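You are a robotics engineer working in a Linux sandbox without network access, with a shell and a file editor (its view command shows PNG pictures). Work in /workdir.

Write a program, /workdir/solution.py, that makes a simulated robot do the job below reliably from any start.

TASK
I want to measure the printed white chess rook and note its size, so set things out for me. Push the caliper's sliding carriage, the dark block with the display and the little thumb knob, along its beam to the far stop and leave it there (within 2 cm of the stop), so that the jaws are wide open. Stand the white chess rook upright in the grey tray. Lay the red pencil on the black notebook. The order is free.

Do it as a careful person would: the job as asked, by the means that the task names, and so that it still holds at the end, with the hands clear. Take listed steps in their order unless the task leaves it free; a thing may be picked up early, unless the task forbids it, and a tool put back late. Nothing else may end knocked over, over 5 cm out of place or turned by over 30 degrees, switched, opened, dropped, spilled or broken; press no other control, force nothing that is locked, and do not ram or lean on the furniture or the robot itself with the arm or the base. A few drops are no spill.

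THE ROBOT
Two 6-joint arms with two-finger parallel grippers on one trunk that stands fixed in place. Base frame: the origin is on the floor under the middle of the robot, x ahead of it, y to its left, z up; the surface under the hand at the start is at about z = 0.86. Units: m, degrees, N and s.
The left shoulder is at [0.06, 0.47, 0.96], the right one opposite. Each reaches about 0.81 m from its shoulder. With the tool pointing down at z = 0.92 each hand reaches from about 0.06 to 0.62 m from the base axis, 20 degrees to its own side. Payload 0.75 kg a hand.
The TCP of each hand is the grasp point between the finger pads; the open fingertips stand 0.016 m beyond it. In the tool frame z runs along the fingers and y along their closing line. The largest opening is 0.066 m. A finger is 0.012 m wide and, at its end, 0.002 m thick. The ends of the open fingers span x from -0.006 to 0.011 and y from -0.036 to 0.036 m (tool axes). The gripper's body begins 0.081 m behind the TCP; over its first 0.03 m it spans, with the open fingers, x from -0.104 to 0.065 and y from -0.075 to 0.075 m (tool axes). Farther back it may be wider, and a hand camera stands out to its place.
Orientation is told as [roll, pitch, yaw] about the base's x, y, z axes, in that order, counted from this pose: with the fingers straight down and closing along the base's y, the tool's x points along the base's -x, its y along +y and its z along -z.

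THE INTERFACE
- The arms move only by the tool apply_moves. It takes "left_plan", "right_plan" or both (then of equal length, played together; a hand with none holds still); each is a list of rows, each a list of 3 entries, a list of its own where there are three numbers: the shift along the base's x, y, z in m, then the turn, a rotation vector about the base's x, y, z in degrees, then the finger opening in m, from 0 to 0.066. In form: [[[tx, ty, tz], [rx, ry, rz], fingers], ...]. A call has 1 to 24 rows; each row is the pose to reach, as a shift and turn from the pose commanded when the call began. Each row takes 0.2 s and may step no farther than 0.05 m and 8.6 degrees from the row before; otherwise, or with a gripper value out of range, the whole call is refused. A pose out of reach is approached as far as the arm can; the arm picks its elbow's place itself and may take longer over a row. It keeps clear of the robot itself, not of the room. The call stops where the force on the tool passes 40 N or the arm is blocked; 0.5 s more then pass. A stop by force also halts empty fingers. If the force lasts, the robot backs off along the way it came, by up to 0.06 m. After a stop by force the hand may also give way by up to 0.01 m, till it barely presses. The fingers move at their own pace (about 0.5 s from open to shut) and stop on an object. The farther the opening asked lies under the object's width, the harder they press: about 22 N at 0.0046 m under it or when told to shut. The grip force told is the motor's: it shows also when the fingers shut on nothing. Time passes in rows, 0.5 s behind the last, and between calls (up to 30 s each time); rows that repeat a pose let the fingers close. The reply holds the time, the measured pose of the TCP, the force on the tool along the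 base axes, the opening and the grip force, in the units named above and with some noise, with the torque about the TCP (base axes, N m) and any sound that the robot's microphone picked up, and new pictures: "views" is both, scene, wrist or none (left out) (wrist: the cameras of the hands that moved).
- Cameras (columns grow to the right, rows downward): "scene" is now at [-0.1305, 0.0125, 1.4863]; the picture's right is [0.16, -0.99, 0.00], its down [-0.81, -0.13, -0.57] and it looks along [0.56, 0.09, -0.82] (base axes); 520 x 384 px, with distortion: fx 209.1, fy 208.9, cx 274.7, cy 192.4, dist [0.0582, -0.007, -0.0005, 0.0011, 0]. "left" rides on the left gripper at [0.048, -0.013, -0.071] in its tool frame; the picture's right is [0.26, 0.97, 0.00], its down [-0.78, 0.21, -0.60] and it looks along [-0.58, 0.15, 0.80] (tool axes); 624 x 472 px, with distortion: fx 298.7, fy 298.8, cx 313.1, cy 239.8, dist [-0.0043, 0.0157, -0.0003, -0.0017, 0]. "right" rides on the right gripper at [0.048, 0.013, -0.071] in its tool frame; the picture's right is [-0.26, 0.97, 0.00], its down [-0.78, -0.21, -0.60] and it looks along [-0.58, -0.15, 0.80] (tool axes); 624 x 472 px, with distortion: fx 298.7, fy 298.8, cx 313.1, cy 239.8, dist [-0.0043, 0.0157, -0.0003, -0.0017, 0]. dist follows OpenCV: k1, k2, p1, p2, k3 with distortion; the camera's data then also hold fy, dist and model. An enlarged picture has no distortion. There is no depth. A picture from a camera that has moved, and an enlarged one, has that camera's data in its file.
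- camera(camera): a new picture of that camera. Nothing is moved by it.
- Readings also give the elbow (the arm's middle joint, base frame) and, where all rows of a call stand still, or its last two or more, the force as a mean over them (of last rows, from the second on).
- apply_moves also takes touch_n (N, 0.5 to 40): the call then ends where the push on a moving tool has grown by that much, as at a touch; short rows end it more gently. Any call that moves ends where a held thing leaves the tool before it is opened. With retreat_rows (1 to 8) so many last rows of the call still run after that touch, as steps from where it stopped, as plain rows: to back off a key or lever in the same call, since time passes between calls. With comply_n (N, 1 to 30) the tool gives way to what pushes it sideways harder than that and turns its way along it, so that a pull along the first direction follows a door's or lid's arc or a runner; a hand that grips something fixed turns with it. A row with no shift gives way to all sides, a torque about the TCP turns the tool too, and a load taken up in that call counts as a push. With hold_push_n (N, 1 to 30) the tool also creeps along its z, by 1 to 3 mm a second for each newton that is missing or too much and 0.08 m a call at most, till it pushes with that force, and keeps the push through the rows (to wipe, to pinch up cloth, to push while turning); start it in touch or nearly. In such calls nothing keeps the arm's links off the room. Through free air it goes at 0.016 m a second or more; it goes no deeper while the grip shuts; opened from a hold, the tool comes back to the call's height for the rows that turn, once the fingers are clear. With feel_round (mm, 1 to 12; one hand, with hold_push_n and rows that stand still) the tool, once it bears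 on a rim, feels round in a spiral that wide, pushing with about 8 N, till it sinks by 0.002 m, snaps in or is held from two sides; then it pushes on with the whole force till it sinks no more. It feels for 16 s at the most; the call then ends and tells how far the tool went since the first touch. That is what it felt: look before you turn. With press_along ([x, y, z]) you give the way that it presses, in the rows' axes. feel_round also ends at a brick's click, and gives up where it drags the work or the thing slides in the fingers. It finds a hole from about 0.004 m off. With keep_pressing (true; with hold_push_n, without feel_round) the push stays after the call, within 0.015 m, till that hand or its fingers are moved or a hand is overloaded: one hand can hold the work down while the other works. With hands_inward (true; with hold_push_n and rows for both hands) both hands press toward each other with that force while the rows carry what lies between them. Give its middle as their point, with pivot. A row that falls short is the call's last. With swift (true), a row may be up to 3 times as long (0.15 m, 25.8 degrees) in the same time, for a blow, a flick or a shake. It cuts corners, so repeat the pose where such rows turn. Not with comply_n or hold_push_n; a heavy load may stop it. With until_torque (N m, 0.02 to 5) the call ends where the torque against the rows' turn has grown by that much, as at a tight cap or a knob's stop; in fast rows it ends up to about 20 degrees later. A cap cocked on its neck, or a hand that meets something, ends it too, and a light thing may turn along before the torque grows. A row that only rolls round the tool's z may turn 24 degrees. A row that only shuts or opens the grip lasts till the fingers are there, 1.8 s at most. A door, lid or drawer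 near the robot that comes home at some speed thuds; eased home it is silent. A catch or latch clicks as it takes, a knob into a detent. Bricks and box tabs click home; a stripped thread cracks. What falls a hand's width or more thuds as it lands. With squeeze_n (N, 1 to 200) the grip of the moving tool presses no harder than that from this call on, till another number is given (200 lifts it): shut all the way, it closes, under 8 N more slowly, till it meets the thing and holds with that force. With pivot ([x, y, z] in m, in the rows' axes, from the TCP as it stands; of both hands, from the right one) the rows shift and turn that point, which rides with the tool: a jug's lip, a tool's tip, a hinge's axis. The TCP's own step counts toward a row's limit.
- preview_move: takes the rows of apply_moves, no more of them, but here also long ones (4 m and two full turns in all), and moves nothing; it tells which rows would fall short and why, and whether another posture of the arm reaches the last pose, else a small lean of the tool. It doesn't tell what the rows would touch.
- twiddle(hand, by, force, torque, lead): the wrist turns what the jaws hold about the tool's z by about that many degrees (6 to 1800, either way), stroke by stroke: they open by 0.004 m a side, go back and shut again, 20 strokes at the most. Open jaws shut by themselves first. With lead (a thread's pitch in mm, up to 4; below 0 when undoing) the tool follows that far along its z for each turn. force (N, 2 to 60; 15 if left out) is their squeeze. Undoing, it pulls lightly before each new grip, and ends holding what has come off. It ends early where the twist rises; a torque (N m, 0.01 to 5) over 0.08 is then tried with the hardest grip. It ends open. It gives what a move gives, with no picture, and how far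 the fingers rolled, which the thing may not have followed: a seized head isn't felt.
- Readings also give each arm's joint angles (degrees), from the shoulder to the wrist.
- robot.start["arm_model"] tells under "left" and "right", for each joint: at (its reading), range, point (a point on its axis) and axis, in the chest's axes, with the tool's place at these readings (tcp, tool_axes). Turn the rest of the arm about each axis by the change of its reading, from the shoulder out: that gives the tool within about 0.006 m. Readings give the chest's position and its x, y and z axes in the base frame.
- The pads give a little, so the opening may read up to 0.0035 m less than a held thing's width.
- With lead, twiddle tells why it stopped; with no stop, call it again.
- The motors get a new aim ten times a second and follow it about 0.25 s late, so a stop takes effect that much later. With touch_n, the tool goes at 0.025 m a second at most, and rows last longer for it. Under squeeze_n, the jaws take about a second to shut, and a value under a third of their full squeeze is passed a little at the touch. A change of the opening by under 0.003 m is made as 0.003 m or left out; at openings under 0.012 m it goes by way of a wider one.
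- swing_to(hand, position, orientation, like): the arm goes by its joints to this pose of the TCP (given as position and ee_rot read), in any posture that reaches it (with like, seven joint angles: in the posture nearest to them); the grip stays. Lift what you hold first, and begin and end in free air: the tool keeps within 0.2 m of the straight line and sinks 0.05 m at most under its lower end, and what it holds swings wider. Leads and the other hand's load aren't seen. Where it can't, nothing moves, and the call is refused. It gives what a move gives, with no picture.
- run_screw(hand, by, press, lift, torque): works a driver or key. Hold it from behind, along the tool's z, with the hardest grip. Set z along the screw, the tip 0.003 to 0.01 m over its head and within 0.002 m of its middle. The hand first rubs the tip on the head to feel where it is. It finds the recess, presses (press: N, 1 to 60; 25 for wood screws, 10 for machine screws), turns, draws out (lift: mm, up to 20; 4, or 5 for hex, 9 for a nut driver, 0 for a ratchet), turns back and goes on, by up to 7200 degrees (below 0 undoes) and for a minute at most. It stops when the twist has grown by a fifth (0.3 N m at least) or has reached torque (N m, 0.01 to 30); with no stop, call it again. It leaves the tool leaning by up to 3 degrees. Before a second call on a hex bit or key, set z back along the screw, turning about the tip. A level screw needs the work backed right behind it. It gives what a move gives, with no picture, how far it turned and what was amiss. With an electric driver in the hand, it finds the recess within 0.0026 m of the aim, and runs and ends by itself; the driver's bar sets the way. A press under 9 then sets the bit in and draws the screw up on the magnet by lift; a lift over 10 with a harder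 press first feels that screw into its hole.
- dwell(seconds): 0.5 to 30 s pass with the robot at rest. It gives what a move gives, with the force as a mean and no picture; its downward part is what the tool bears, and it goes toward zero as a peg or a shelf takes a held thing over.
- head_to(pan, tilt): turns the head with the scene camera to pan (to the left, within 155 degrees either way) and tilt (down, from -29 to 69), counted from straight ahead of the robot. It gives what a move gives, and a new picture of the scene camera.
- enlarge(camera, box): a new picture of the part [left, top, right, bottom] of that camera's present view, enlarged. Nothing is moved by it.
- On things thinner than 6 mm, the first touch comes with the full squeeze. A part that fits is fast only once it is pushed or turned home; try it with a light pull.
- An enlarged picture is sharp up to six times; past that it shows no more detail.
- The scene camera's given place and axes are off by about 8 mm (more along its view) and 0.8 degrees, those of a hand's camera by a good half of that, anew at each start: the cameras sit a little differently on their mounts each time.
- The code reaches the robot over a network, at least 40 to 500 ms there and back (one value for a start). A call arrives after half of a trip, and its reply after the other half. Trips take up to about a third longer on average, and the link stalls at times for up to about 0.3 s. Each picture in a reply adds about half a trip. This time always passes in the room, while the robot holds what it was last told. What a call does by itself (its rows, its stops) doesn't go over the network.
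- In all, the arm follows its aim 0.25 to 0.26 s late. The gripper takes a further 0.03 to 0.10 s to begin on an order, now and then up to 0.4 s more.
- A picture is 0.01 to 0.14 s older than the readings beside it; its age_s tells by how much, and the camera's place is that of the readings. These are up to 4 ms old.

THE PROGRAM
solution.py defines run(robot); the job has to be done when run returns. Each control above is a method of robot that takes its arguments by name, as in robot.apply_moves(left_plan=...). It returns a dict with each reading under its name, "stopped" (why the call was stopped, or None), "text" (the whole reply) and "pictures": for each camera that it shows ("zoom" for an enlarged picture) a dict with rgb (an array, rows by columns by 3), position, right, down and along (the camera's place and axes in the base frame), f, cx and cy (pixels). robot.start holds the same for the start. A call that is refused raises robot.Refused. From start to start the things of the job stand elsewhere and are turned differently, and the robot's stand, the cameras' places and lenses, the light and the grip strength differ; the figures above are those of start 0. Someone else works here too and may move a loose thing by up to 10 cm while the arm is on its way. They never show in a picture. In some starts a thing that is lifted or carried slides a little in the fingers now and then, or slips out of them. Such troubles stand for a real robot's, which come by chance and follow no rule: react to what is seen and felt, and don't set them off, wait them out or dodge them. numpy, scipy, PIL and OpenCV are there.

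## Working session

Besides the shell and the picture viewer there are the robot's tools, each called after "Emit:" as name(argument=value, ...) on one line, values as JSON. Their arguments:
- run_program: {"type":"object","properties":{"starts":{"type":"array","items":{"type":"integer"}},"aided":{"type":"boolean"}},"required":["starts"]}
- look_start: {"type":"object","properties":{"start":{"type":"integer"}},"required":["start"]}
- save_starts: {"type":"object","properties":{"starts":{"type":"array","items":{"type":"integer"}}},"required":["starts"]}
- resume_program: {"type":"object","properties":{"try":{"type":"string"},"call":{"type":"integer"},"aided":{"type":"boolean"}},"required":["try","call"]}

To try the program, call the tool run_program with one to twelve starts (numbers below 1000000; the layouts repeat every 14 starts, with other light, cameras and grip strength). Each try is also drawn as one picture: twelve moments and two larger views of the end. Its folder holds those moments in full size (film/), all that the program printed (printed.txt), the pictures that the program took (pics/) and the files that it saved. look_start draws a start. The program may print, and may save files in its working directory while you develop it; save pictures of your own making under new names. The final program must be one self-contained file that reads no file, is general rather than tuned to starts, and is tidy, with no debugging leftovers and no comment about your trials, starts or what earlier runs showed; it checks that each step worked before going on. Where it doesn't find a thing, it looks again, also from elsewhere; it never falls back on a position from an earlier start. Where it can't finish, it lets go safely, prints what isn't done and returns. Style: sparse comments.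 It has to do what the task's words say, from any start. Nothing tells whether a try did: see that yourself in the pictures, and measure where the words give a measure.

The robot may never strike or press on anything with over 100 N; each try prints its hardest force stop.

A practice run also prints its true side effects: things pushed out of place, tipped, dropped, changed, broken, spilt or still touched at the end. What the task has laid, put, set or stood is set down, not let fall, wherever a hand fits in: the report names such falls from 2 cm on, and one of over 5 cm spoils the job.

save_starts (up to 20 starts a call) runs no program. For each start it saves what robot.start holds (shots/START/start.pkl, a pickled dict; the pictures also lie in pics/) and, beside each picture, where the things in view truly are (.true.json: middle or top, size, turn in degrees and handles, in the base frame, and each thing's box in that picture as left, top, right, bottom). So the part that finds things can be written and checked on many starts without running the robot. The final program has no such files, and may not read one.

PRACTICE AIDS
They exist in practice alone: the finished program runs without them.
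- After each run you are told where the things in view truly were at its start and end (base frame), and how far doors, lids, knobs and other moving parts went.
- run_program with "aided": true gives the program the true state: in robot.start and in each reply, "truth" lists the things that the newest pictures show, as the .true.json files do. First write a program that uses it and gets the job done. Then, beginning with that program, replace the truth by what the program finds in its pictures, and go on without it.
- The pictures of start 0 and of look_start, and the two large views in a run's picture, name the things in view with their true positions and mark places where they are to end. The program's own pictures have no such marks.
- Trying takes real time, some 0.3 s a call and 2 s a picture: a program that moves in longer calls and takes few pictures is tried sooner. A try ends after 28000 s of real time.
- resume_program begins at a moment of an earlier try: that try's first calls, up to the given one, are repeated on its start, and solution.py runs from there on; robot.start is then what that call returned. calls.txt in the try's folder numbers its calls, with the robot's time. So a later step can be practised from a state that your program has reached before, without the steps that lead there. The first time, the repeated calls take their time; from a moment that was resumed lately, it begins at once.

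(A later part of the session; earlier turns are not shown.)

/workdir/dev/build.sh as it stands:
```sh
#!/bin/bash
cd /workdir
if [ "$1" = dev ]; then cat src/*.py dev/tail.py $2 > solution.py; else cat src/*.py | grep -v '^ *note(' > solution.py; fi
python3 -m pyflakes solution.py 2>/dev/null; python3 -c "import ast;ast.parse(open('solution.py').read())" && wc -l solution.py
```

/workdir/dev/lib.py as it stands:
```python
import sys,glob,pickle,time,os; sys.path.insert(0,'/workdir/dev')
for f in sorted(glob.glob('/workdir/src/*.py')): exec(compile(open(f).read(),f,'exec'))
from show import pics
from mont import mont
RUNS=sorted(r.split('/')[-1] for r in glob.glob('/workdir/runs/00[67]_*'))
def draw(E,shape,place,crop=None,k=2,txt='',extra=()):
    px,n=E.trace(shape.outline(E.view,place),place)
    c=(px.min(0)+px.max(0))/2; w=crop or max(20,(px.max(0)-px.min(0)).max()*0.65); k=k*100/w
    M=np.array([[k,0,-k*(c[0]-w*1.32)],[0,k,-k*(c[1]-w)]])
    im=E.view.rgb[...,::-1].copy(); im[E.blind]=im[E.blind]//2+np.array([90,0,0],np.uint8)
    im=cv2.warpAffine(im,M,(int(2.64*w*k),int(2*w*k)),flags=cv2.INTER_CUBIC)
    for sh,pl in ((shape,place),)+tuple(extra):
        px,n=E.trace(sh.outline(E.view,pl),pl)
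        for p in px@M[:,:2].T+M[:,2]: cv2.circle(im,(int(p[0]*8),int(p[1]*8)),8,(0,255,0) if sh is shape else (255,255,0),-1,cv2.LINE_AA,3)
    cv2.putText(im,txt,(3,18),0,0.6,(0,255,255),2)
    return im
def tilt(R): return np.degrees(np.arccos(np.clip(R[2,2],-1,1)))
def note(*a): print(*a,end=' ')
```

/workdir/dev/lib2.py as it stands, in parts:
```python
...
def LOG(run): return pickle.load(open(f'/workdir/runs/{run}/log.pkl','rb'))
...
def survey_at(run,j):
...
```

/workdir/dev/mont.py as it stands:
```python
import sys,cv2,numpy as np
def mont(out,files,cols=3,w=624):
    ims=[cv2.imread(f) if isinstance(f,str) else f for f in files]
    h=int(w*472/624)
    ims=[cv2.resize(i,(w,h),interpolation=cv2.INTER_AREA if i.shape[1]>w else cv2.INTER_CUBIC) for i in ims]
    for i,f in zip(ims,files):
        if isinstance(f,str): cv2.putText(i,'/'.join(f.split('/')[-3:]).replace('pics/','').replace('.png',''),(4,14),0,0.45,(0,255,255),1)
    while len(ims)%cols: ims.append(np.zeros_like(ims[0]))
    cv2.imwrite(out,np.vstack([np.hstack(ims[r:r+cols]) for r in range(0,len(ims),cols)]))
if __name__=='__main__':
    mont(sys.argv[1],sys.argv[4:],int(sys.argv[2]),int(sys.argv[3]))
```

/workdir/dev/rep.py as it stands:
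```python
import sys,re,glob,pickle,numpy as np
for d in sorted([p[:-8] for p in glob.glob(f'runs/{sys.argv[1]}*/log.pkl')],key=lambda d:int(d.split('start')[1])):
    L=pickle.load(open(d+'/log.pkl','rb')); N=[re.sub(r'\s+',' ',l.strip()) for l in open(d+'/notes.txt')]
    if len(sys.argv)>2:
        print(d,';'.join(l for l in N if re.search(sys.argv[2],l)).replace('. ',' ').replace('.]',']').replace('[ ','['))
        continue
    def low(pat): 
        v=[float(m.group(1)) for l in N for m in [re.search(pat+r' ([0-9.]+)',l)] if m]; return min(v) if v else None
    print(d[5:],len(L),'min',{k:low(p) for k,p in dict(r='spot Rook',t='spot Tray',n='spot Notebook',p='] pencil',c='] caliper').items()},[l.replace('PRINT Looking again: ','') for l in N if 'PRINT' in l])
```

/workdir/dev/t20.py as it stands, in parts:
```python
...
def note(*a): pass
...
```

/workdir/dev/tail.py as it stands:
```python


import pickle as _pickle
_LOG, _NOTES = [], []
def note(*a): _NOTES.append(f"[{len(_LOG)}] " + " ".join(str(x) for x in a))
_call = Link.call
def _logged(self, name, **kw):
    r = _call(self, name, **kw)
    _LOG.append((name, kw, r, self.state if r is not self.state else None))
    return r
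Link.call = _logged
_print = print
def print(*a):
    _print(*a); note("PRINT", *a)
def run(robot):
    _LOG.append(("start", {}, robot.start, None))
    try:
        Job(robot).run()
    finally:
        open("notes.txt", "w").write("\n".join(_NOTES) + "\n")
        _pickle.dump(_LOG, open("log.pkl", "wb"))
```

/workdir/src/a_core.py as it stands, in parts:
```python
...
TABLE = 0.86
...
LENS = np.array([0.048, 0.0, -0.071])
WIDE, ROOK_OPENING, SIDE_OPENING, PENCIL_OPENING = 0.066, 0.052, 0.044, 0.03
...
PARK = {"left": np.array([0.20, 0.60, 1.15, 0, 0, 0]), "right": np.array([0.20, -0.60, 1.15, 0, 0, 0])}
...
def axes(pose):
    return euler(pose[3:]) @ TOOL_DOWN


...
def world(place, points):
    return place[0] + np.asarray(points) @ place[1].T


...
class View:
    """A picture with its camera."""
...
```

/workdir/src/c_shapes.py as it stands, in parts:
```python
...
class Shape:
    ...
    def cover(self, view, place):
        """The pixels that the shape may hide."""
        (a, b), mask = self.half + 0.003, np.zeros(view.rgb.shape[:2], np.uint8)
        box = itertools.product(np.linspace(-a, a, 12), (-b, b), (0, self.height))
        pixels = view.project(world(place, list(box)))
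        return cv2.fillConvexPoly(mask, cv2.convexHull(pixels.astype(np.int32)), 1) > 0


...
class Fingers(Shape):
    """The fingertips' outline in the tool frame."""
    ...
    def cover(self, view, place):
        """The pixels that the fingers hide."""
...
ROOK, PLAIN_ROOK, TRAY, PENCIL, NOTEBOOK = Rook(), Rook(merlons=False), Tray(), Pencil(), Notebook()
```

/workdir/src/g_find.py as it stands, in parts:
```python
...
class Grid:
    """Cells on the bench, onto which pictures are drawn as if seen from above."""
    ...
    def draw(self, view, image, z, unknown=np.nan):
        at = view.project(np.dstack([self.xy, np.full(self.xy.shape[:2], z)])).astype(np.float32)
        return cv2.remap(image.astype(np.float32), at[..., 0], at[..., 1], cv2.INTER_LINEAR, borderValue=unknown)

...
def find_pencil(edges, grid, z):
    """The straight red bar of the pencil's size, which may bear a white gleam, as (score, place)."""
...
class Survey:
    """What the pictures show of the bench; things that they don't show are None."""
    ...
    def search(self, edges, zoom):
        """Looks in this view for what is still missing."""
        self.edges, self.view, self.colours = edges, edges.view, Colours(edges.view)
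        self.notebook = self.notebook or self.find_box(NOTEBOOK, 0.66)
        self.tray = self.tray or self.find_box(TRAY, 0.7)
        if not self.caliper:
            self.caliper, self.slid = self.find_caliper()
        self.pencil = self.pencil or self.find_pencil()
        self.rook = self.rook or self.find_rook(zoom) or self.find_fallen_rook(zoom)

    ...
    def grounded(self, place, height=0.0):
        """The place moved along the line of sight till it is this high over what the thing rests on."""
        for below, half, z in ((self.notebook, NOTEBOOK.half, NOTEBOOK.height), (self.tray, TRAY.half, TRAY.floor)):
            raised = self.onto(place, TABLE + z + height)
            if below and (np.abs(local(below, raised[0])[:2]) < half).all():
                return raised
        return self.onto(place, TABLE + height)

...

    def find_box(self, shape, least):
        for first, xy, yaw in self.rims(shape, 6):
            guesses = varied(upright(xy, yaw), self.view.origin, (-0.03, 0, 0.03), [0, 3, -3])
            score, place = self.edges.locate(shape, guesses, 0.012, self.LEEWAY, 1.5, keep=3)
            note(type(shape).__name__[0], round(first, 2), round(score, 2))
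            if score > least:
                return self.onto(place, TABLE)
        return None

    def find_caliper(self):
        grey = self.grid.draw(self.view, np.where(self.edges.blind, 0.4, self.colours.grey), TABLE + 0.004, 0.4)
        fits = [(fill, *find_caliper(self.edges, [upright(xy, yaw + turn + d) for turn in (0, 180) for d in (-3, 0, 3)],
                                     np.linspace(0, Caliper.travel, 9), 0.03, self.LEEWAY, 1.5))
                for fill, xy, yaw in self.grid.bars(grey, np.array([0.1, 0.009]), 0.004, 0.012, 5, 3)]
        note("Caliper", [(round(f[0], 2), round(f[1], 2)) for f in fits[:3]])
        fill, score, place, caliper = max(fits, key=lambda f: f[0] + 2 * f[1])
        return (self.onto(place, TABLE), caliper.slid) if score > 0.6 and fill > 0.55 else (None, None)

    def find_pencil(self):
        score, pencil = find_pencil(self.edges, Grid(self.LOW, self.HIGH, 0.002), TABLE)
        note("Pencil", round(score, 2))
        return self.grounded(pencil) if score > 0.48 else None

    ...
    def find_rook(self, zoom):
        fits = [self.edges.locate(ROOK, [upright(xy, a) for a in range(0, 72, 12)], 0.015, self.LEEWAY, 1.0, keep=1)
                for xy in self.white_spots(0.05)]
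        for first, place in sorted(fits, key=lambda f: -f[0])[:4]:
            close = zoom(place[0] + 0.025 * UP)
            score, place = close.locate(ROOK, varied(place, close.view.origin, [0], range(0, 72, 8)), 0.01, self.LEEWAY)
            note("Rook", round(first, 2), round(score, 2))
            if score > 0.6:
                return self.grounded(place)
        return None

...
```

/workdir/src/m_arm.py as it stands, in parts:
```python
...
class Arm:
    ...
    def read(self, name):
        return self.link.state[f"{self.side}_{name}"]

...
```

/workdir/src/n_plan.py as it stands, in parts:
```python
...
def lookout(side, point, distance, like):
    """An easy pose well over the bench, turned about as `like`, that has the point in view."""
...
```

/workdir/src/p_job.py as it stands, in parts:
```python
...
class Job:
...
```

View /workdir/runs/014_start16/film.png

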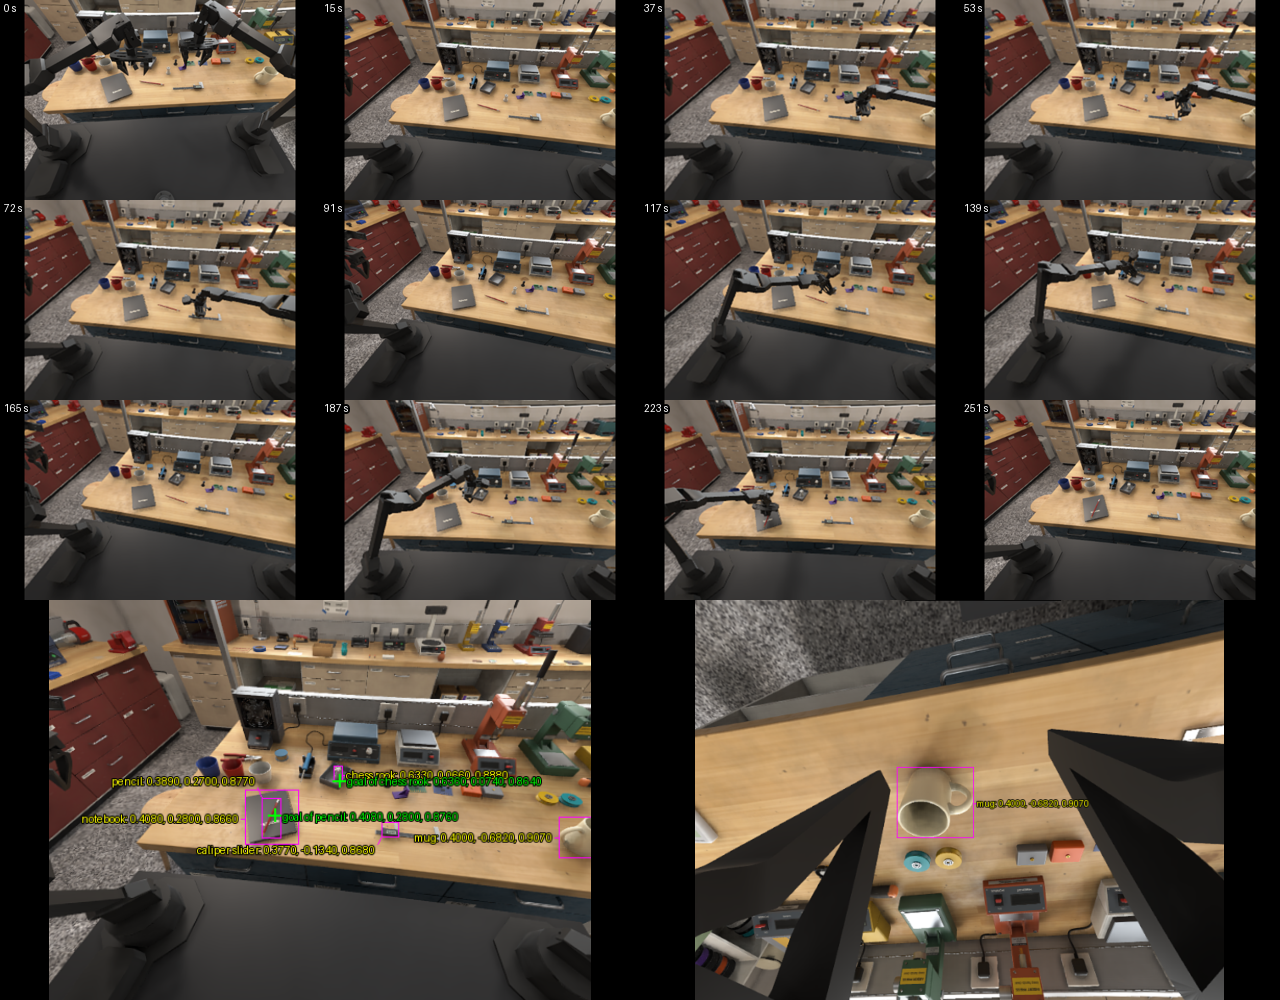

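```bash
cd /workdir && cat dev/held.py dev/lib2.py dev/pic.py && python3 dev/rep.py 014 'spot Notebook' | cut -c1-200 | head -30
```

```text
import sys,glob; sys.path.insert(0,'/workdir/dev')
from lib2 import *
for d in sorted(sum(([p[:-8] for p in glob.glob(f'runs/{a}*/log.pkl')] for a in sys.argv[1:]),[])):
    L=LOG(d[5:]); out=[]
    for j,(name,kw,r,st) in enumerate(L):
        if name=='camera' and st[kw['camera']+'_grip_force']>10:
            s=kw['camera']; pose=np.r_[st[s+'_position'],st[s+'_ee_rot']]
            for t in r.get('truth',[]):
                if t['name'] in('pencil','chess rook') and t['centre'][2]>0.87+0.025*(t['name']!='pencil') and np.linalg.norm(t['centre']-pose[:3])<0.08:
                    out.append(f"{j}:{t['name'][-4:]} tilt{t['tilt']} dz{round(1000*(t['foot_top_z'][1]-t['foot_top_z'][0]))} off{(local((pose[:3],axes(pose)),np.array(t['centre']))*1000).round().astype(int)} w{st[s+'_grip_width']}")
    print(d[5:],'; '.join(out))
from lib import *
import functools
@functools.lru_cache(3)
def LOG(run): return pickle.load(open(f'/workdir/runs/{run}/log.pkl','rb'))
class FakeLink:
    def __init__(s,state): s.state=state; s.reply=None
    def call(s,name,**kw): return s.reply
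def arm_at(run,j):
    L=LOG(run); name,kw,r,st=L[j]; assert name=='camera',name
    link=FakeLink(L[0][2]); link.reply=L[0][2]; arm=Arm(link,kw['camera']); link.state=st; link.reply=r
    return arm
def truth(run,j,name):
    L=LOG(run)
    for i in list(range(j,-1,-1))+list(range(j,len(L))):
        for t in L[i][2].get('truth',[]):
            if t['name']==name and 'centre' in t: return t
def survey_at(run,j):
    L=LOG(run)
    while L[j][0]!='head_to': j-=1
    view=mosaic([L[j+k][2]['pictures']['zoom'] for k in (1,2,3)])
    def zoom(p):
        zs=[]; k=j+4
        while k<len(L) and L[k][0]=='enlarge': zs.append(View(L[k][2]['pictures']['zoom'])); k+=1
        zs=[z for z in zs if z.contains(z.project(p),60)]
        return Edges(zs[0] if zs else view)
    return Edges(view, view.rgb.max(-1) == 0, unseen=1.0), zoom
import sys,pickle,numpy as np,cv2
sys.path.insert(0,'/workdir/dev')
from mont import mont
# pic.py run cols w idx... (idx as in the notes: the call before it)
L=pickle.load(open(f'/workdir/runs/{sys.argv[1]}/log.pkl','rb')); ims=[]
for i in map(int,sys.argv[4:]):
    j=i-1
    while not L[j][2].get('pictures'): j-=1
    p=list(L[j][2]['pictures'].values())[0]; im=np.ascontiguousarray(p['rgb'][...,::-1]).copy()
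    cv2.putText(im,f'{j}',(4,24),0,0.8,(0,255,255),2); ims.append(im)
mont('/workdir/v/a.png',ims,int(sys.argv[2]),int(sys.argv[3]))
runs/014_start16 [95] spot Notebook 0.75 [-44 -48 3];[112] spot Notebook 0.6 [4 4 -3]
runs/014_start30 [92] spot Notebook 0.83 [-38 -20 -2];[112] spot Notebook 0.59 [-5 -9 4]
runs/014_start41 [87] spot Notebook 0.8 [-14 -14 1];[105] spot Notebook 0.57 [4 2 0]
runs/014_start42 [95] spot Notebook 0.89 [4 4 -1];[112] spot Notebook 0.88 [2 3 -1];[129] spot Notebook 0.59 [-1 0 5]
runs/014_start43 [91] spot Notebook 0.78 [0 13 -8];[106] spot Notebook 0.49 [12 -15 2]
runs/014_start45 [89] spot Notebook 0.9 [12 9 -5];[106] spot Notebook 0.64 [-15 -7 11]
runs/014_start46 [90] spot Notebook 0.88 [-7 6 1];[106] spot Notebook 0.66 [-4 -3 5]
runs/014_start50 [89] spot Notebook 0.8 [5 37 -2];[106] spot Notebook 0.65 [-3 -7 -2]
```

```bash
cd /workdir && cat > dev/hide.py <<'EOF'


_init = Survey.__init__
_count = itertools.count()
def _hidden_init(self, edges, zoom):
    _init(self, edges, zoom)
    k = next(_count)
    self.was = dict(notebook=self.notebook, tray=self.tray, caliper=self.caliper, pencil=self.pencil, rook=self.rook)
    for n in [("caliper",), ("rook", "tray"), ("pencil", "notebook"), ("rook", "pencil", "caliper", "tray", "notebook"), ()][min(k, 4)]:
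        setattr(self, n, None)
Survey.__init__ = _hidden_init
_survey = Job.survey
def _told(self):
    b = _survey(self)
    note("SURVEY", {n: None if getattr(b, n) is None else (None if w is None else ((getattr(b, n)[0] - w[0]) * 1000).round().astype(int).tolist()) for n, w in b.was.items()}, b.slid)
    return b
Job.survey = _told
Job.TRIES = 3
EOF
dev/build.sh dev dev/hide.py
```

```text
1398 solution.py
```

Emit:
run_program(starts=[44,47,51], aided=true)

```text
start 44: the program ran to its end; ended at 493 s after 203 calls; force stops 0; side effects: none; picture: runs/015_start44/film.png
truly, at the start (base frame, m): caliper slider middle [0.373, -0.259, 0.868], slid to 0.0 (shut 0.0, open 0.12); chess rook middle [0.519, -0.071, 0.884], turned -147.0 degrees; parts tray top [0.636, 0.074, 0.864], turned 158.0 degrees; pencil middle [0.429, 0.05, 0.864], turned 76.0 degrees; notebook middle [0.408, 0.282, 0.866], turned 114.0 degrees; caliper middle [0.39, -0.195, 0.862], turned 90.0 degrees; corner bracket middle [0.565, -0.18, 0.88], turned 106.0 degrees; parts tray middle [0.636, 0.074, 0.874], turned 158.0 degrees; bearing drawer middle [0.444, -0.105, 0.715], slid to 0.0 (shut 0.0, open 0.336); chess pawn middle [0.615, -0.135, 0.882], turned -55.0 degrees; soldering iron middle [0.641, 0.2, 0.899], turned -90.0 degrees; soldering iron rest middle [0.675, 0.2, 0.883], turned -90.0 degrees
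truly, at the end (base frame, m): caliper slider middle [0.378, -0.134, 0.868], slid to 0.12 (shut 0.0, open 0.12); chess rook middle [0.634, 0.073, 0.888], turned -143.0 degrees; parts tray top [0.636, 0.074, 0.864], turned 158.0 degrees; pencil middle [0.39, 0.277, 0.877], turned 177.0 degrees; notebook middle [0.408, 0.282, 0.866], turned 114.0 degrees; mug middle [0.4, -0.682, 0.907], turned 90.0 degrees
truly, parts that move: caliper slider slides from 0 (shut) to 120 (open) mm: 0 at the start, 0 to 120 on the way, 120 at the end; bearing drawer slides from 0 (shut) to 336 (open) mm: 0 at the start, 0 to 0 on the way, 0 at the end; soldering station power switch turns from 0 (shut) to 44 (open) degrees: -0 at the start, -0 to -0 on the way, -0 at the end; hand tool drawer slides from 0 (shut) to 336 (open) mm: 0 at the start, 0 to 0 on the way, 0 at the end; soldering station heat dial turns from 0 (shut) to 120 (open) degrees: 0 at the start, 0 to 0 on the way, 0 at the end; pulley drawer slides from 0 (shut) to 336 (open) mm: 0 at the start, 0 to 0 on the way, 0 at the end; nozzle drawer slides from 0 (shut) to 336 (open) mm: 0 at the start, 0 to 0 on the way, 0 at the end; fume extractor power switch turns from 0 (shut) to 44 (open) degrees: -0 at the start, -0 to -0 on the way, -0 at the end
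Looking again: no pose in reach for moving the rook.
Looking again: the notebook is not in sight.
All done.

start 47: the program ran to its end; ended at 355 s after 155 calls; force stops 0; side effects: none; picture: runs/015_start47/film.png
truly, at the start (base frame, m): caliper slider middle [0.323, -0.209, 0.868], slid to 0.0 (shut 0.0, open 0.12); chess rook middle [0.407, -0.031, 0.884], turned -48.0 degrees; parts tray top [0.582, 0.075, 0.864], turned -99.0 degrees; pencil middle [0.423, 0.145, 0.864], turned -63.0 degrees; notebook middle [0.379, 0.492, 0.866], turned 176.0 degrees; caliper middle [0.34, -0.145, 0.862], turned 90.0 degrees; corner bracket middle [0.515, -0.13, 0.88], turned 106.0 degrees; chess pawn middle [0.565, -0.085, 0.882], turned -55.0 degrees; tinned lamp board middle [0.565, -0.2, 0.866], turned -86.0 degrees; bearing drawer middle [0.394, -0.055, 0.715], slid to 0.0 (shut 0.0, open 0.336); soldering iron middle [0.591, 0.25, 0.899], turned -90.0 degrees; kit cup middle [0.545, 0.42, 0.888], turned 90.0 degrees; parts tray middle [0.582, 0.075, 0.874], turned -99.0 degrees; pasted sensor board middle [0.565, -0.3, 0.866], turned -96.0 degrees; soldering iron rest middle [0.625, 0.25, 0.883], turned -90.0 degrees
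truly, at the end (base frame, m): caliper slider middle [0.326, -0.085, 0.868], slid to 0.12 (shut 0.0, open 0.12); chess rook middle [0.584, 0.078, 0.888], turned -47.0 degrees; parts tray top [0.582, 0.075, 0.864], turned -99.0 degrees; pencil middle [0.368, 0.482, 0.877], turned 61.0 degrees; notebook middle [0.379, 0.492, 0.866], turned 176.0 degrees; mug middle [0.35, -0.632, 0.907], turned 90.0 degrees; screw cup middle [0.545, 0.63, 0.89], turned 90.0 degrees; nut cup middle [0.545, 0.53, 0.89], turned 90.0 degrees
truly, parts that move: caliper slider slides from 0 (shut) to 120 (open) mm: 0 at the start, 0 to 120 on the way, 120 at the end; bearing drawer slides from 0 (shut) to 336 (open) mm: 0 at the start, 0 to 0 on the way, 0 at the end; soldering station power switch turns from 0 (shut) to 44 (open) degrees: -0 at the start, -0 to -0 on the way, -0 at the end; soldering station heat dial turns from 0 (shut) to 120 (open) degrees: 0 at the start, 0 to 0 on the way, 0 at the end; reflow plate power switch turns from 0 (shut) to 44 (open) degrees: -0 at the start, -0 to -0 on the way, -0 at the end; pulley drawer slides from 0 (shut) to 336 (open) mm: 0 at the start, 0 to 0 on the way, 0 at the end; hand tool drawer slides from 0 (shut) to 336 (open) mm: 0 at the start, 0 to 0 on the way, 0 at the end; fume extractor fan turns from 0 (shut) to 360 (open) degrees: 0 at the start, 0 to 0 on the way, 0 at the end
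Looking again: no pose in reach for moving the pencil.
Looking again: no pose in reach for moving the rook.
All done.

start 51: the program ran to its end; ended at 490 s after 201 calls; force stops 0; side effects: none; picture: runs/015_start51/film.png
truly, at the start (base frame, m): caliper slider middle [0.323, -0.209, 0.868], slid to 0.0 (shut 0.0, open 0.12); chess rook middle [0.48, -0.058, 0.884], turned 166.0 degrees; parts tray top [0.565, 0.121, 0.864], turned 86.0 degrees; pencil middle [0.301, 0.112, 0.864], turned 74.0 degrees; notebook middle [0.319, 0.328, 0.866], turned 105.0 degrees; caliper middle [0.34, -0.145, 0.862], turned 90.0 degrees; parts tray middle [0.565, 0.121, 0.874], turned 86.0 degrees; corner bracket middle [0.515, -0.13, 0.88], turned 106.0 degrees; soldering iron middle [0.591, 0.25, 0.899], turned -90.0 degrees; chess pawn middle [0.565, -0.085, 0.882], turned -55.0 degrees; soldering iron rest middle [0.625, 0.25, 0.883], turned -90.0 degrees; kit cup middle [0.545, 0.42, 0.888], turned 90.0 degrees; tinned lamp board middle [0.565, -0.2, 0.866], turned -86.0 degrees; bearing drawer middle [0.394, -0.055, 0.715], slid to 0.0 (shut 0.0, open 0.336); pasted sensor board middle [0.565, -0.3, 0.866], turned -96.0 degrees; hand tool drawer middle [0.394, 0.435, 0.715], slid to 0.0 (shut 0.0, open 0.336)
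truly, at the end (base frame, m): caliper slider middle [0.318, -0.081, 0.868], slid to 0.12 (shut 0.0, open 0.12); chess rook middle [0.562, 0.121, 0.888], turned -150.0 degrees; parts tray top [0.565, 0.121, 0.864], turned 86.0 degrees; pencil middle [0.312, 0.327, 0.877], turned 168.0 degrees; notebook middle [0.319, 0.328, 0.866], turned 105.0 degrees; mug middle [0.35, -0.632, 0.907], turned 90.0 degrees; screw cup middle [0.545, 0.63, 0.89], turned 90.0 degrees
truly, parts that move: caliper slider slides from 0 (shut) to 120 (open) mm: 0 at the start, 0 to 120 on the way, 120 at the end; bearing drawer slides from 0 (shut) to 336 (open) mm: 0 at the start, 0 to 0 on the way, 0 at the end; hand tool drawer slides from 0 (shut) to 336 (open) mm: 0 at the start, 0 to 0 on the way, 0 at the end; soldering station power switch turns from 0 (shut) to 44 (open) degrees: -0 at the start, -0 to -0 on the way, -0 at the end; soldering station heat dial turns from 0 (shut) to 120 (open) degrees: 0 at the start, 0 to 0 on the way, 0 at the end; reflow plate power switch turns from 0 (shut) to 44 (open) degrees: -0 at the start, -0 to -0 on the way, -0 at the end; pulley drawer slides from 0 (shut) to 336 (open) mm: 0 at the start, 0 to 0 on the way, 0 at the end
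Looking again: the caliper is not in sight.
Looking again: no pose in reach for moving the pencil.
Looking again: the pencil is no longer where it was.
All done.
```

```bash
cd /workdir; for s in 44 47 51; do echo == $s; grep -E 'SURVEY|PRINT|\] (N|T|Caliper|Pencil|Rook|Fallen) ' runs/015_start$s/notes.txt | tr '\n' ';' | sed 's/SURVEY/\nSURVEY/g' | cut -c1-1300; echo; done
```

```text
== 44
[11] N 0.7 0.88;[11] T 0.57 0.87;[11] Caliper [(0.77, 0.41), (0.76, 0.75), (0.54, 0.35)];[11] Pencil 0.84;[12] Rook 0.51 0.49;[13] Rook 0.51 0.8;[15] Caliper [(0.52, 0.48), (0.44, 0.29), (0.43, 0.41)];[19] Caliper [(0.81, 0.77), (0.5, 0.74), (0.43, 0.41)];[21] 
SURVEY {'notebook': [0, 0, 0], 'tray': [0, 0, 0], 'caliper': [7, 1, 0], 'pencil': [0, 0, 0], 'rook': [0, 0, 0]} 0.0027;[61] N 0.65 0.88;[61] T 0.59 0.85;[61] Caliper [(0.8, 0.41), (0.78, 0.74), (0.61, 0.63)];[61] Pencil 0.83;[62] Rook 0.53 0.46;[63] Rook 0.51 0.79;[65] T 0.28 0.67;[65] T 0.22 0.66;[65] T 0.14 0.65;[65] T 0.06 0.53;[65] T 0.05 0.35;[65] T 0.05 0.71;[66] Rook 0.44 0.31;[67] Rook 0.36 0.26;[68] Rook 0.24 0.23;[69] Rook 0.22 0.18;[70] Fallen 0.81 0.44 [ 0.505 -0.094];[71] Fallen 0.8 0.22 [0.571 0.389];[72] Fallen 0.55 0.4 [0.598 0.386];[73] Fallen 0.54 0.17 [ 0.493 -0.073];[74] Fallen 0.54 0.26 [0.586 0.32 ];[79] Rook 0.49 0.85;[81] 
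SURVEY {'notebook': [0, 0, 0], 'tray': [130, -26, 0], 'caliper': [0, 0, 0], 'pencil': [0, 0, 0], 'rook': [10, -7, 0]} 0.11929999999999999;[81] PRINT Looking again: no pose in reach for moving the rook.;[85] N 0.63 0.88;[85] T 0.62 0.84;[85] Caliper [(0.79, 0.74), (0.77, 0.39), (0.54, 0.34)];[85] Pencil 0.84;[86] Rook 0.49 0.47;[87] Rook 0.42 0.81;[89] N 0.17 0.62;[89] N 0.1 0.61;[89] N 0.06 0.51;[89] N 0.06 0.63;[89] N 0.05 0.46;[89] N 0.05 0.31;[89] Pencil 0.43;[93] N 0.05 0.45;[93] N 0.05 0.47;[93] N 0.04 0.34;[93] N 0.04 0.48;[93] N 0.04 0.34;[93] N 0.04 0.51;[93] Pencil 0.85;[97] N 0.31 0.43;[97] N 0.2 0.41;[97] N 0.11 0.39;[97] N 0.11 0.23;[97] N 0.07 0.42;[97] N 0.06 0.49;[101] N 0.1 0.5;[101] N 0.07 0.54;[101] N 0.07 0.44;[101] N 0.07 0.41;[101] N 0.07 0.57;[101] N 0.07 0.47;[103] 
SURVEY {'notebook': None, 'tray': [0, 0, 0], 'caliper': [0, 0, 0], 'pencil': [22, -2, 0], 'rook': [0, 0, 0]} 0.1186;[103] PRINT Looking again: the notebook is not in sight.;[107] N 0.67 0.88;[107] T 0.57 0.85;[107] Caliper [(0.81, 0.75), (0.77, 0.38), (0.54, 0.73)];[107] Pencil 0.85;[108] Rook 0.52 0.8;[110] N 0.14 0.58;[110] N 0.11 0.6;[110] N 0.07 0.45;[110] N 0.06 0.62;[110] N 0.06 0.42;[110] N 0.06 0.43;[110] T 0.17 0.68;[110] T 0.15 0.68;[110] T 0.14 0.67;[110] T 0.06 0.63;[110] T 0.06 0.42;[110] T 0.06 0.68;[110] Caliper [(0.56, 0.4), (0.47, 0.43), (0.44, 0.29)];[110] Pencil 0.51;[111] Rook 0.42 0.3;[112] Rook 0.37 0.28;[113] Rook 0.23 0.13;[114] Rook 0.22 0.18;[115] Fallen 0.82 0.25 [0.571 0.389];[116] Fallen 0.79 0.45 [ 0.505 -0.094];[117] Fallen 0.54 0.17 [ 0.493 -0.073];[118] Fallen 0.52 0.44 [ 0.517 -0.115];[119] Fallen 0.52 0.27 [0.589 0.32 ];[123] N 0.06 0.42;[123] N 0.05 0.35;[123] N 0.05 0.46;[123] N 0.05 0.36;[123] N 0.04 0.54;[123] N 0.04 0.41;[123] T 0.39 0.79;[123] Caliper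 [(0.83, 0.77), (0.48, 0.72), (0.42, 0.54)];[124] Rook 0.5 0.84;[128] N 0.27 0.44;[128] N 0.24 0.43;[128] N 0.12 0.44;[128] N 0.08 0.24;[128] N 0.06 0.52;[128] N 0.05 0.42;[132] N 0.1 0.51;[132] N 0.08 0.4;[132] N 0.07 0.44;[132] N 0.07 0.57;[132] N 0.06 0.56;[132] N 0.06 0.45;[134] 
SURVEY {'notebook': None, 'tray': [17, -19, 0], 'caliper': [7, 1, 0], 'pencil': [297, 570, 0], 'rook': [13, -9, 0]} 0.12;[168] N 0.66 0.88;[168] T 0.54 0.82;[168] Caliper [(0.79, 0.43), (0.78, 0.74), (0.67, 0.66)];[168] Pencil 0.83;[169] Rook 0.55 0.78;[169] 
SURVEY {'notebook': [0, 0, 0], 'tray': [0, 0, 0], 'caliper': [0, 0, 0], 'pencil': [0, 0, 0], 'rook': [0, 0, 0]} 0.11929999999999999;[203] N 0.61 0.88;[203] T 0.55 0.81;[203] Caliper [(0.79, 0.74), (0.77, 0.38), (0.54, 0.33)];[203] Pencil 0.79;[204] Rook 0.5 0.77;[204] 
SURVEY {'notebook': [0, 0, 0], 'tray': [0, 0, 0], 'caliper': [0, 0, 0], 'pencil': [0, 0, 0], 'rook': [0, 0, 0]} 0.1186;[204] PRINT All done.;

== 47
[11] N 0.88 0.88;[11] T 0.74 0.9;[11] Caliper [(0.77, 0.76), (0.56, 0.73), (0.54, 0.42)];[11] Pencil 0.85;[12] Rook 0.44 0.74;[14] Caliper [(0.54, 0.67), (0.51, 0.45), (0.48, 0.44)];[18] Caliper [(0.58, 0.71), (0.37, 0.52), (0.31, 0.42)];[20] 
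SURVEY {'notebook': [0, 0, 0], 'tray': [0, 0, 0], 'caliper': [395, 213, 0], 'pencil': [0, 0, 0], 'rook': [0, 0, 0]} 0.12;[50] N 0.98 0.88;[50] T 0.53 0.79;[50] Caliper [(0.76, 0.74), (0.55, 0.73), (0.54, 0.38)];[50] Pencil 0.86;[51] Rook 0.54 0.85;[53] T 0.23 0.75;[54] Rook 0.49 0.89;[56] 
SURVEY {'notebook': [0, 0, 0], 'tray': [185, 78, 0], 'caliper': [0, 0, 0], 'pencil': [0, 0, 0], 'rook': [13, 14, -4]} 0.0027;[94] N 0.91 0.87;[94] T 0.55 0.8;[94] Caliper [(0.79, 0.74), (0.55, 0.75), (0.55, 0.4)];[94] Pencil 0.85;[95] Rook 0.53 0.84;[97] N 0.23 0.73;[97] Pencil 0.66;[99] 
SURVEY {'notebook': [401, -407, 0], 'tray': [0, 0, 0], 'caliper': [0, 0, 0], 'pencil': [10, 2, 0], 'rook': [0, 0, 0]} 0.1186;[99] PRINT Looking again: no pose in reach for moving the pencil.;[103] N 0.85 0.87;[103] T 0.53 0.79;[103] Caliper [(0.82, 0.75), (0.55, 0.74), (0.54, 0.4)];[103] Pencil 0.85;[104] Rook 0.56 0.84;[106] N 0.22 0.72;[106] T 0.2 0.74;[106] Caliper [(0.52, 0.67), (0.48, 0.47), (0.4, 0.36)];[106] Pencil 0.67;[107] Rook 0.47 0.37;[108] Rook 0.46 0.9;[112] Caliper [(0.57, 0.71), (0.38, 0.55), (0.32, 0.7)];[114] 
SURVEY {'notebook': [400, -403, 0], 'tray': [185, 74, 0], 'caliper': [392, 209, 0], 'pencil': [12, -2, 0], 'rook': [14, 14, -4]} 0.12;[114] PRINT Looking again: no pose in reach for moving the rook.;[118] N 0.98 0.88;[118] T 0.53 0.8;[118] Caliper [(0.82, 0.73), (0.55, 0.73), (0.54, 0.39)];[118] Pencil 0.85;[119] Rook 0.6 0.85;[119] 
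SURVEY {'notebook': [0, 0, 0], 'tray': [0, 0, 0], 'caliper': [0, 0, 0], 'pencil': [0, 0, 0], 'rook': [0, 0, 0]} 0.1186;[155] N 0.87 0.87;[155] T 0.53 0.78;[155] Caliper [(0.79, 0.73), (0.55, 0.75), (0.54, 0.42)];[155] Pencil 0.8;[156] Rook 0.54 0.84;[156] 
SURVEY {'notebook': [0, 0, 0], 'tray': [0, 0, 0], 'caliper': [0, 0, 0], 'pencil': [0, 0, 0], 'rook': [0, 0, 0]} 0.1186;[156] PRINT All done.;

== 51
[11] N 0.53 0.87;[11] T 0.65 0.85;[11] Caliper [(0.81, 0.74), (0.58, 0.14), (0.56, 0.31)];[11] Pencil 0.81;[12] Rook 0.51 0.79;[14] Caliper [(0.52, 0.53), (0.46, 0.45), (0.46, 0.62)];[18] Caliper [(0.52, 0.71), (0.44, 0.44), (0.42, 0.55)];[22] Caliper [(0.59, 0.49), (0.46, 0.32), (0.45, 0.32)];[26] Caliper [(0.7, 0.57), (0.57, 0.36), (0.45, 0.31)];[28] 
SURVEY {'notebook': [0, 0, 0], 'tray': [0, 0, 0], 'caliper': None, 'pencil': [0, 0, 0], 'rook': [0, 0, 0]} None;[28] PRINT Looking again: the caliper is not in sight.;[32] N 0.54 0.87;[32] T 0.75 0.87;[32] Caliper [(0.82, 0.74), (0.58, 0.11), (0.57, 0.45)];[32] Pencil 0.82;[33] Rook 0.51 0.78;[35] T 0.47 0.79;[36] Rook 0.41 0.22;[37] Rook 0.39 0.23;[38] Rook 0.35 0.25;[39] Rook 0.21 0.2;[40] Fallen 0.9 0.53 [ 0.466 -0.07 ];[41] Fallen 0.85 0.17 [0.538 0.455];[42] Fallen 0.8 0.45 [0.631 0.449];[43] Fallen 0.72 0.26 [0.547 0.377];[44] Fallen 0.64 0.24 [0.517 0.443];[49] Rook 0.53 0.83;[51] 
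SURVEY {'notebook': [0, 0, 0], 'tray': [-7, -7, 0], 'caliper': [0, 0, 0], 'pencil': [0, 0, 0], 'rook': [11, -21, 0]} 0.0034000000000000002;[82] N 0.54 0.87;[82] T 0.62 0.77;[82] Caliper [(0.82, 0.73), (0.56, 0.33), (0.55, 0.39)];[82] Pencil 0.81;[83] Rook 0.55 0.8;[85] N 0.19 0.62;[85] N 0.13 0.66;[85] Pencil 0.55;[87] 
SURVEY {'notebook': [458, -294, 0], 'tray': [0, 0, 0], 'caliper': [0, 0, 0], 'pencil': [269, 406, 0], 'rook': [0, 0, 0]} 0.0027;[87] PRINT Looking again: no pose in reach for moving the pencil.;[91] N 0.54 0.88;[91] T 0.59 0.77;[91] Caliper [(0.81, 0.74), (0.58, 0.14), (0.56, 0.31)];[91] Pencil 0.81;[92] Rook 0.53 0.81;[94] N 0.18 0.62;[94] N 0.12 0.67;[94] T 0.46 0.8;[94] Caliper [(0.52, 0.54), (0.47, 0.4), (0.47, 0.62)];[94] Pencil 0.5;[95] Rook 0.51 0.84;[99] Caliper [(0.53, 0.7), (0.45, 0.45), (0.4, 0.55)];[103] Caliper [(0.59, 0.47), (0.49, 0.32), (0.47, 0.32)];[107] Caliper [(0.71, 0.63), (0.57, 0.4), (0.46, 0.4)];[109] 
SURVEY {'notebook': [461, -288, 0], 'tray': [-8, -8, 0], 'caliper': [17, -28, 0], 'pencil': [271, 396, 0], 'rook': [-10, -6, 0]} 0.0021;[149] N 0.56 0.87;[149] T 0.64 0.79;[149] Caliper [(0.83, 0.73), (0.56, 0.3), (0.56, 0.18)];[149] Pencil 0.82;[150] Rook 0.53 0.8;[150] 
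SURVEY {'notebook': [0, 0, 0], 'tray': [0, 0, 0], 'caliper': [0, 0, 0], 'pencil': [0, 0, 0], 'rook': [0, 0, 0]} 0.11929999999999999;[159] PRINT Looking again: the pencil is no longer where it was.;[165] N 0.51 0.87;[165] T 0.59 0.77;[165] Caliper [(0.83, 0.74), (0.57, 0.12), (0.56, 0.32)];[165] Pencil 0.81;[166] Rook 0.54 0.8;[166] 
SURVEY {'notebook': [0, 0, 0], 'tray': [0, 0, 0], 'caliper': [0, 0, 0], 'pencil': [0, 0, 0], 'rook': [0, 0, 0]} 0.12;[201] N 0.5 0.87;[201] T 0.55 0.76;[201] Caliper [(0.8, 0.73), (0.58, 0.15), (0.56, 0.3)];[201] Pencil 0.75;[202] Rook 0.51 0.81;[202] 
SURVEY {'notebook': [0, 0, 0], 'tray': [0, 0, 0], 'caliper': [0, 0, 0], 'pencil': [0, 0, 0], 'rook': [0, 0, 0]} 0.11929999999999999;[202] PRINT All done.;
```

```bash
cd /workdir && cat > dev/stats.py <<'EOF'
import glob,re,sys,numpy as np
S={k:[] for k in 'N T C P R'.split()}
for f in sorted(glob.glob('runs/01[0-4]*/notes.txt')):
    for l in open(f):
        m=re.match(r'\[(\d+)\] (N|T) ([\d.]+) ([\d.]+)',l)
        if m: S[m[2]].append((float(m[3]),float(m[4]),f[5:-10],m[1]))
        m=re.match(r'\[(\d+)\] Caliper (.*)',l)
        if m:
            v=eval(m[2].replace('np.float64','')); b=max(v,key=lambda f:f[0]+2*f[1]); S['C'].append((b[0],b[1],f[5:-10],m[1]))
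        m=re.match(r'\[(\d+)\] Pencil ([\d.]+)',l)
        if m: S['P'].append((float(m[2]),0,f[5:-10],m[1]))
for k,v in S.items():
    print(k,len(v)); print('  by first',sorted(v)[:9]); print('  by score',sorted(v,key=lambda t:t[1])[:6])
EOF
python3 dev/stats.py; cat dev/t22.py; python3 dev/pic.py 015_start44 4 400 15 19 97 101
```

```text
N 125
  by first [(0.36, 0.88, '014_start16', '131'), (0.42, 0.88, '014_start16', '92'), (0.44, 0.89, '014_start16', '52'), (0.47, 0.89, '014_start16', '11'), (0.48, 0.76, '014_start50', '51'), (0.49, 0.74, '014_start50', '120'), (0.5, 0.76, '010_start8', '9'), (0.5, 0.88, '011_start37', '119'), (0.5, 0.9, '014_start42', '144')]
  by score [(0.49, 0.74, '014_start50', '120'), (0.6, 0.75, '011_start29', '118'), (0.53, 0.75, '014_start41', '82'), (0.55, 0.75, '014_start50', '86'), (0.64, 0.76, '010_start13', '9'), (0.65, 0.76, '010_start13', '51')]
T 125
  by first [(0.4, 0.83, '010_start8', '128'), (0.4, 0.83, '010_start8', '90'), (0.4, 0.85, '010_start8', '51'), (0.41, 0.73, '014_start41', '119'), (0.43, 0.85, '010_start8', '9'), (0.44, 0.77, '010_start13', '117'), (0.44, 0.77, '010_start13', '82'), (0.45, 0.77, '012_start5', '107'), (0.46, 0.74, '014_start41', '82')]
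  by score [(0.41, 0.73, '014_start41', '119'), (0.46, 0.74, '014_start41', '82'), (0.48, 0.75, '011_start39', '82'), (0.47, 0.75, '011_start39', '121'), (0.44, 0.77, '010_start13', '82'), (0.44, 0.77, '010_start13', '117')]
C 125
  by first [(0.74, 0.74, '011_start33', '9'), (0.74, 0.74, '014_start42', '11'), (0.74, 0.75, '014_start41', '11'), (0.75, 0.73, '011_start2', '9'), (0.75, 0.74, '011_start38', '9'), (0.75, 0.75, '010_start2', '9'), (0.75, 0.76, '012_start5', '70'), (0.76, 0.74, '012_start5', '107'), (0.76, 0.75, '012_start5', '31')]
  by score [(0.79, 0.72, '011_start35', '9'), (0.81, 0.72, '011_start40', '48'), (0.81, 0.73, '010_start5', '50'), (0.75, 0.73, '011_start2', '9'), (0.82, 0.73, '011_start29', '48'), (0.82, 0.73, '011_start29', '85')]
P 52
  by first [(0.64, 0, '014_start42', '144'), (0.71, 0, '014_start41', '119'), (0.71, 0, '014_start41', '51'), (0.71, 0, '014_start41', '82'), (0.71, 0, '014_start43', '119'), (0.71, 0, '014_start46', '121'), (0.72, 0, '014_start41', '11'), (0.72, 0, '014_start50', '120'), (0.74, 0, '014_start45', '121')]
  by score [(0.88, 0, '012_start3', '9'), (0.88, 0, '012_start3', '34'), (0.87, 0, '012_start3', '71'), (0.88, 0, '012_start3', '107'), (0.83, 0, '012_start5', '9'), (0.84, 0, '012_start5', '31')]
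R 0
  by first []
  by score []
from lib2 import *
import lib
runs=sorted(r[5:] for r in glob.glob('runs/00[89]_*'))
for run in runs:
    L=LOG(run); js=[i for i,l in enumerate(L) if l[0]=='head_to']
    for j in (js[0],js[-1]):
        t=time.time(); S=Survey(*survey_at(run,j))
        print(run,j,round(time.time()-t,1),[None if p is None else ((p[0][:2]-truth(run,j,n)['centre'][:2])*1000).round().astype(int).tolist() for p,n in((S.tray,'parts tray'),(S.notebook,'notebook'))])
```

View /workdir/v/a.png

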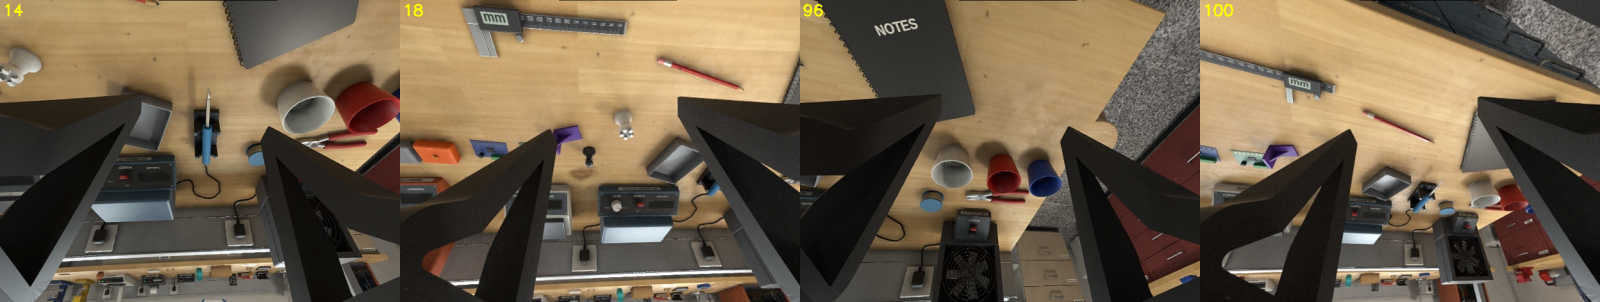

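```bash
cd /workdir && cat > dev/t25.py <<'EOF'
from lib2 import *
runs=sorted(r[5:] for r in glob.glob('runs/01[014]_*') if glob.glob(r+'/log.pkl'))
out=[]
for run in runs:
    L=LOG(run); js=[i for i,l in enumerate(L) if l[0]=='head_to']
    for j in (js[0],js[-1]):
        edges,_=survey_at(run,j); grid=Grid(Survey.LOW,Survey.HIGH,0.002)
        s,p=find_pencil(edges,grid,TABLE)
        edges.blind|=cv2.dilate(PENCIL.cover(edges.view,p).astype(np.uint8),np.ones((15,15),np.uint8))>0
        s2,p2=find_pencil(edges,grid,TABLE)
        out.append((round(s,2),round(s2,2),run,j,p2[0][:2].round(2).tolist()))
print(sorted(out)[:6]); print(sorted(out,key=lambda o:-o[1])[:6])
EOF
time python3 dev/t25.py
```

```text
[(0.58, 0.37, '011_start38', 5, [0.59, 0.52]), (0.64, 0.51, '014_start42', 140, [0.69, -0.46]), (0.66, 0.37, '010_start5', 119, [0.62, -0.46]), (0.7, 0.37, '011_start35', 133, [0.6, -0.46]), (0.7, 0.42, '011_start39', 117, [0.72, -0.43]), (0.71, 0.37, '014_start43', 115, [0.56, 0.58])]
[(0.81, 0.53, '011_start34', 129, [0.7, -0.45]), (0.86, 0.52, '011_start34', 5, [0.7, -0.45]), (0.64, 0.51, '014_start42', 140, [0.69, -0.46]), (0.83, 0.49, '014_start42', 7, [0.69, -0.46]), (0.7, 0.42, '011_start39', 117, [0.72, -0.43]), (0.86, 0.42, '014_start16', 7, [0.64, 0.55])]
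real	1m54.940s
user	1m50.098s
sys	0m4.998s
```

```bash
cd /workdir && python3 - <<'EOF'
import re
p='src/g_find.py'; s=open(p).read()
s=s.replace('''        self.notebook = self.notebook or self.find_box(NOTEBOOK, 0.66)
        self.tray = self.tray or self.find_box(TRAY, 0.7)
''','''        self.notebook = self.notebook or self.find_box(NOTEBOOK)
        self.tray = self.tray or self.find_box(TRAY)
''')
s=s.replace("def find_box(self, shape, least):\n        for first, xy, yaw in","def find_box(self, shape):\n        for rim, xy, yaw in")
s=s.replace("round(first, 2), round(score, 2))\n            if score > least:","round(rim, 2), round(score, 2))\n            if score > 0.62 and score + 0.7 * rim > 0.96:")
s=s.replace("if score > 0.6 and fill > 0.55 else","if score > 0.6 and score + fill > 1.4 else")
s=s.replace("self.grounded(pencil) if score > 0.48","self.grounded(pencil) if score > 0.56")
s=s.replace("for first, place in sorted(fits, key=lambda f: -f[0])[:4]:","for _, place in sorted(fits, key=lambda f: -f[0])[:4]:").replace('note("Rook", round(first, 2), round(score, 2))','note("Rook", round(_, 2), round(score, 2))')
open(p,'w').write(s)
EOF
dev/build.sh dev; cat dev/lib.py | head -20
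cat > dev/t26.py <<'EOF'
from lib2 import *
from mont import mont
L=LOG('015_start44'); g=Grid((0.2,-0.46),(0.72,0.68),0.005)
cam={}
for j in (14,18):
    name,kw,r,st=L[j]; s=kw['camera']; v=View(r['pictures'][s]); P=np.r_[st[s+'_position'],st[s+'_ee_rot']]
    cam[s]=(v,axes(P).T@v.axes)
def cover(side,x,y,d):
    pose=lookout(side,np.array([x,y,TABLE]),d,PARK[side]); v,R=cam[side]; fr=(pose[:3],axes(pose))
    v.axes=fr[1]@R; v.origin=world(fr,LENS+[0,-.013 if side=='left' else .013,0])
    m=~Fingers(WIDE).cover(v,fr); print(side,x,y,pose.round(2))
    return (g.draw(v,m,TABLE+.01,0.)>.5)&(np.linalg.norm(np.dstack([g.xy,np.full(g.xy.shape[:2],TABLE)])-v.origin,axis=-1)<.6)
ims=[]
for d,O in ((.36,Job.OUTLOOKS),(.40,eval(sys.argv[1]))):
    for o in O:
        c=cover(*o,d); im=np.dstack([c*200]*3).astype(np.uint8)
        for y in np.arange(-.4,.7,.2): im[:,int((y+.46)/.005)]=(0,0,255)
        for x in np.arange(.3,.7,.1): im[int((x-.2)/.005)]=(0,255,0)
        ims.append(np.ascontiguousarray(im[::-1,::-1]))
mont('v/a.png',ims,4,340)
EOF
python3 dev/t26.py '[("left",0.47,0.2),("right",0.47,-0.1),("left",0.4,0.42),("right",0.4,0.1)]'
```

```text
1380 solution.py
import sys,glob,pickle,time,os; sys.path.insert(0,'/workdir/dev')
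for f in sorted(glob.glob('/workdir/src/*.py')): exec(compile(open(f).read(),f,'exec'))
from show import pics
from mont import mont
RUNS=sorted(r.split('/')[-1] for r in glob.glob('/workdir/runs/00[67]_*'))
def draw(E,shape,place,crop=None,k=2,txt='',extra=()):
    px,n=E.trace(shape.outline(E.view,place),place)
    c=(px.min(0)+px.max(0))/2; w=crop or max(20,(px.max(0)-px.min(0)).max()*0.65); k=k*100/w
    M=np.array([[k,0,-k*(c[0]-w*1.32)],[0,k,-k*(c[1]-w)]])
    im=E.view.rgb[...,::-1].copy(); im[E.blind]=im[E.blind]//2+np.array([90,0,0],np.uint8)
    im=cv2.warpAffine(im,M,(int(2.64*w*k),int(2*w*k)),flags=cv2.INTER_CUBIC)
    for sh,pl in ((shape,place),)+tuple(extra):
        px,n=E.trace(sh.outline(E.view,pl),pl)
        for p in px@M[:,:2].T+M[:,2]: cv2.circle(im,(int(p[0]*8),int(p[1]*8)),8,(0,255,0) if sh is shape else (255,255,0),-1,cv2.LINE_AA,3)
    cv2.putText(im,txt,(3,18),0,0.6,(0,255,255),2)
    return im
def tilt(R): return np.degrees(np.arccos(np.clip(R[2,2],-1,1)))
def note(*a): print(*a,end=' ')
left 0.56 0.15 [  0.44   0.18   1.11   0.   -10.   -15.  ]
right 0.48 -0.1 [  0.36  -0.13   1.11   0.   -10.    15.  ]
left 0.42 0.38 [0.35 0.38 1.13 0.   0.   0.  ]
right 0.36 0.05 [ 2.4e-01 -2.0e-02  1.1e+00  0.0e+00 -1.5e+01  3.0e+01]
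left 0.47 0.2 [  0.36   0.23   1.16   0.    -5.   -15.  ]
right 0.47 -0.1 [  0.34  -0.14   1.15   0.   -10.    15.  ]
left 0.4 0.42 [0.31 0.42 1.17 0.   0.   0.  ]
right 0.4 0.1 [ 2.70e-01 -3.00e-02  1.12e+00  0.00e+00 -2.00e+01  4.50e+01]
```

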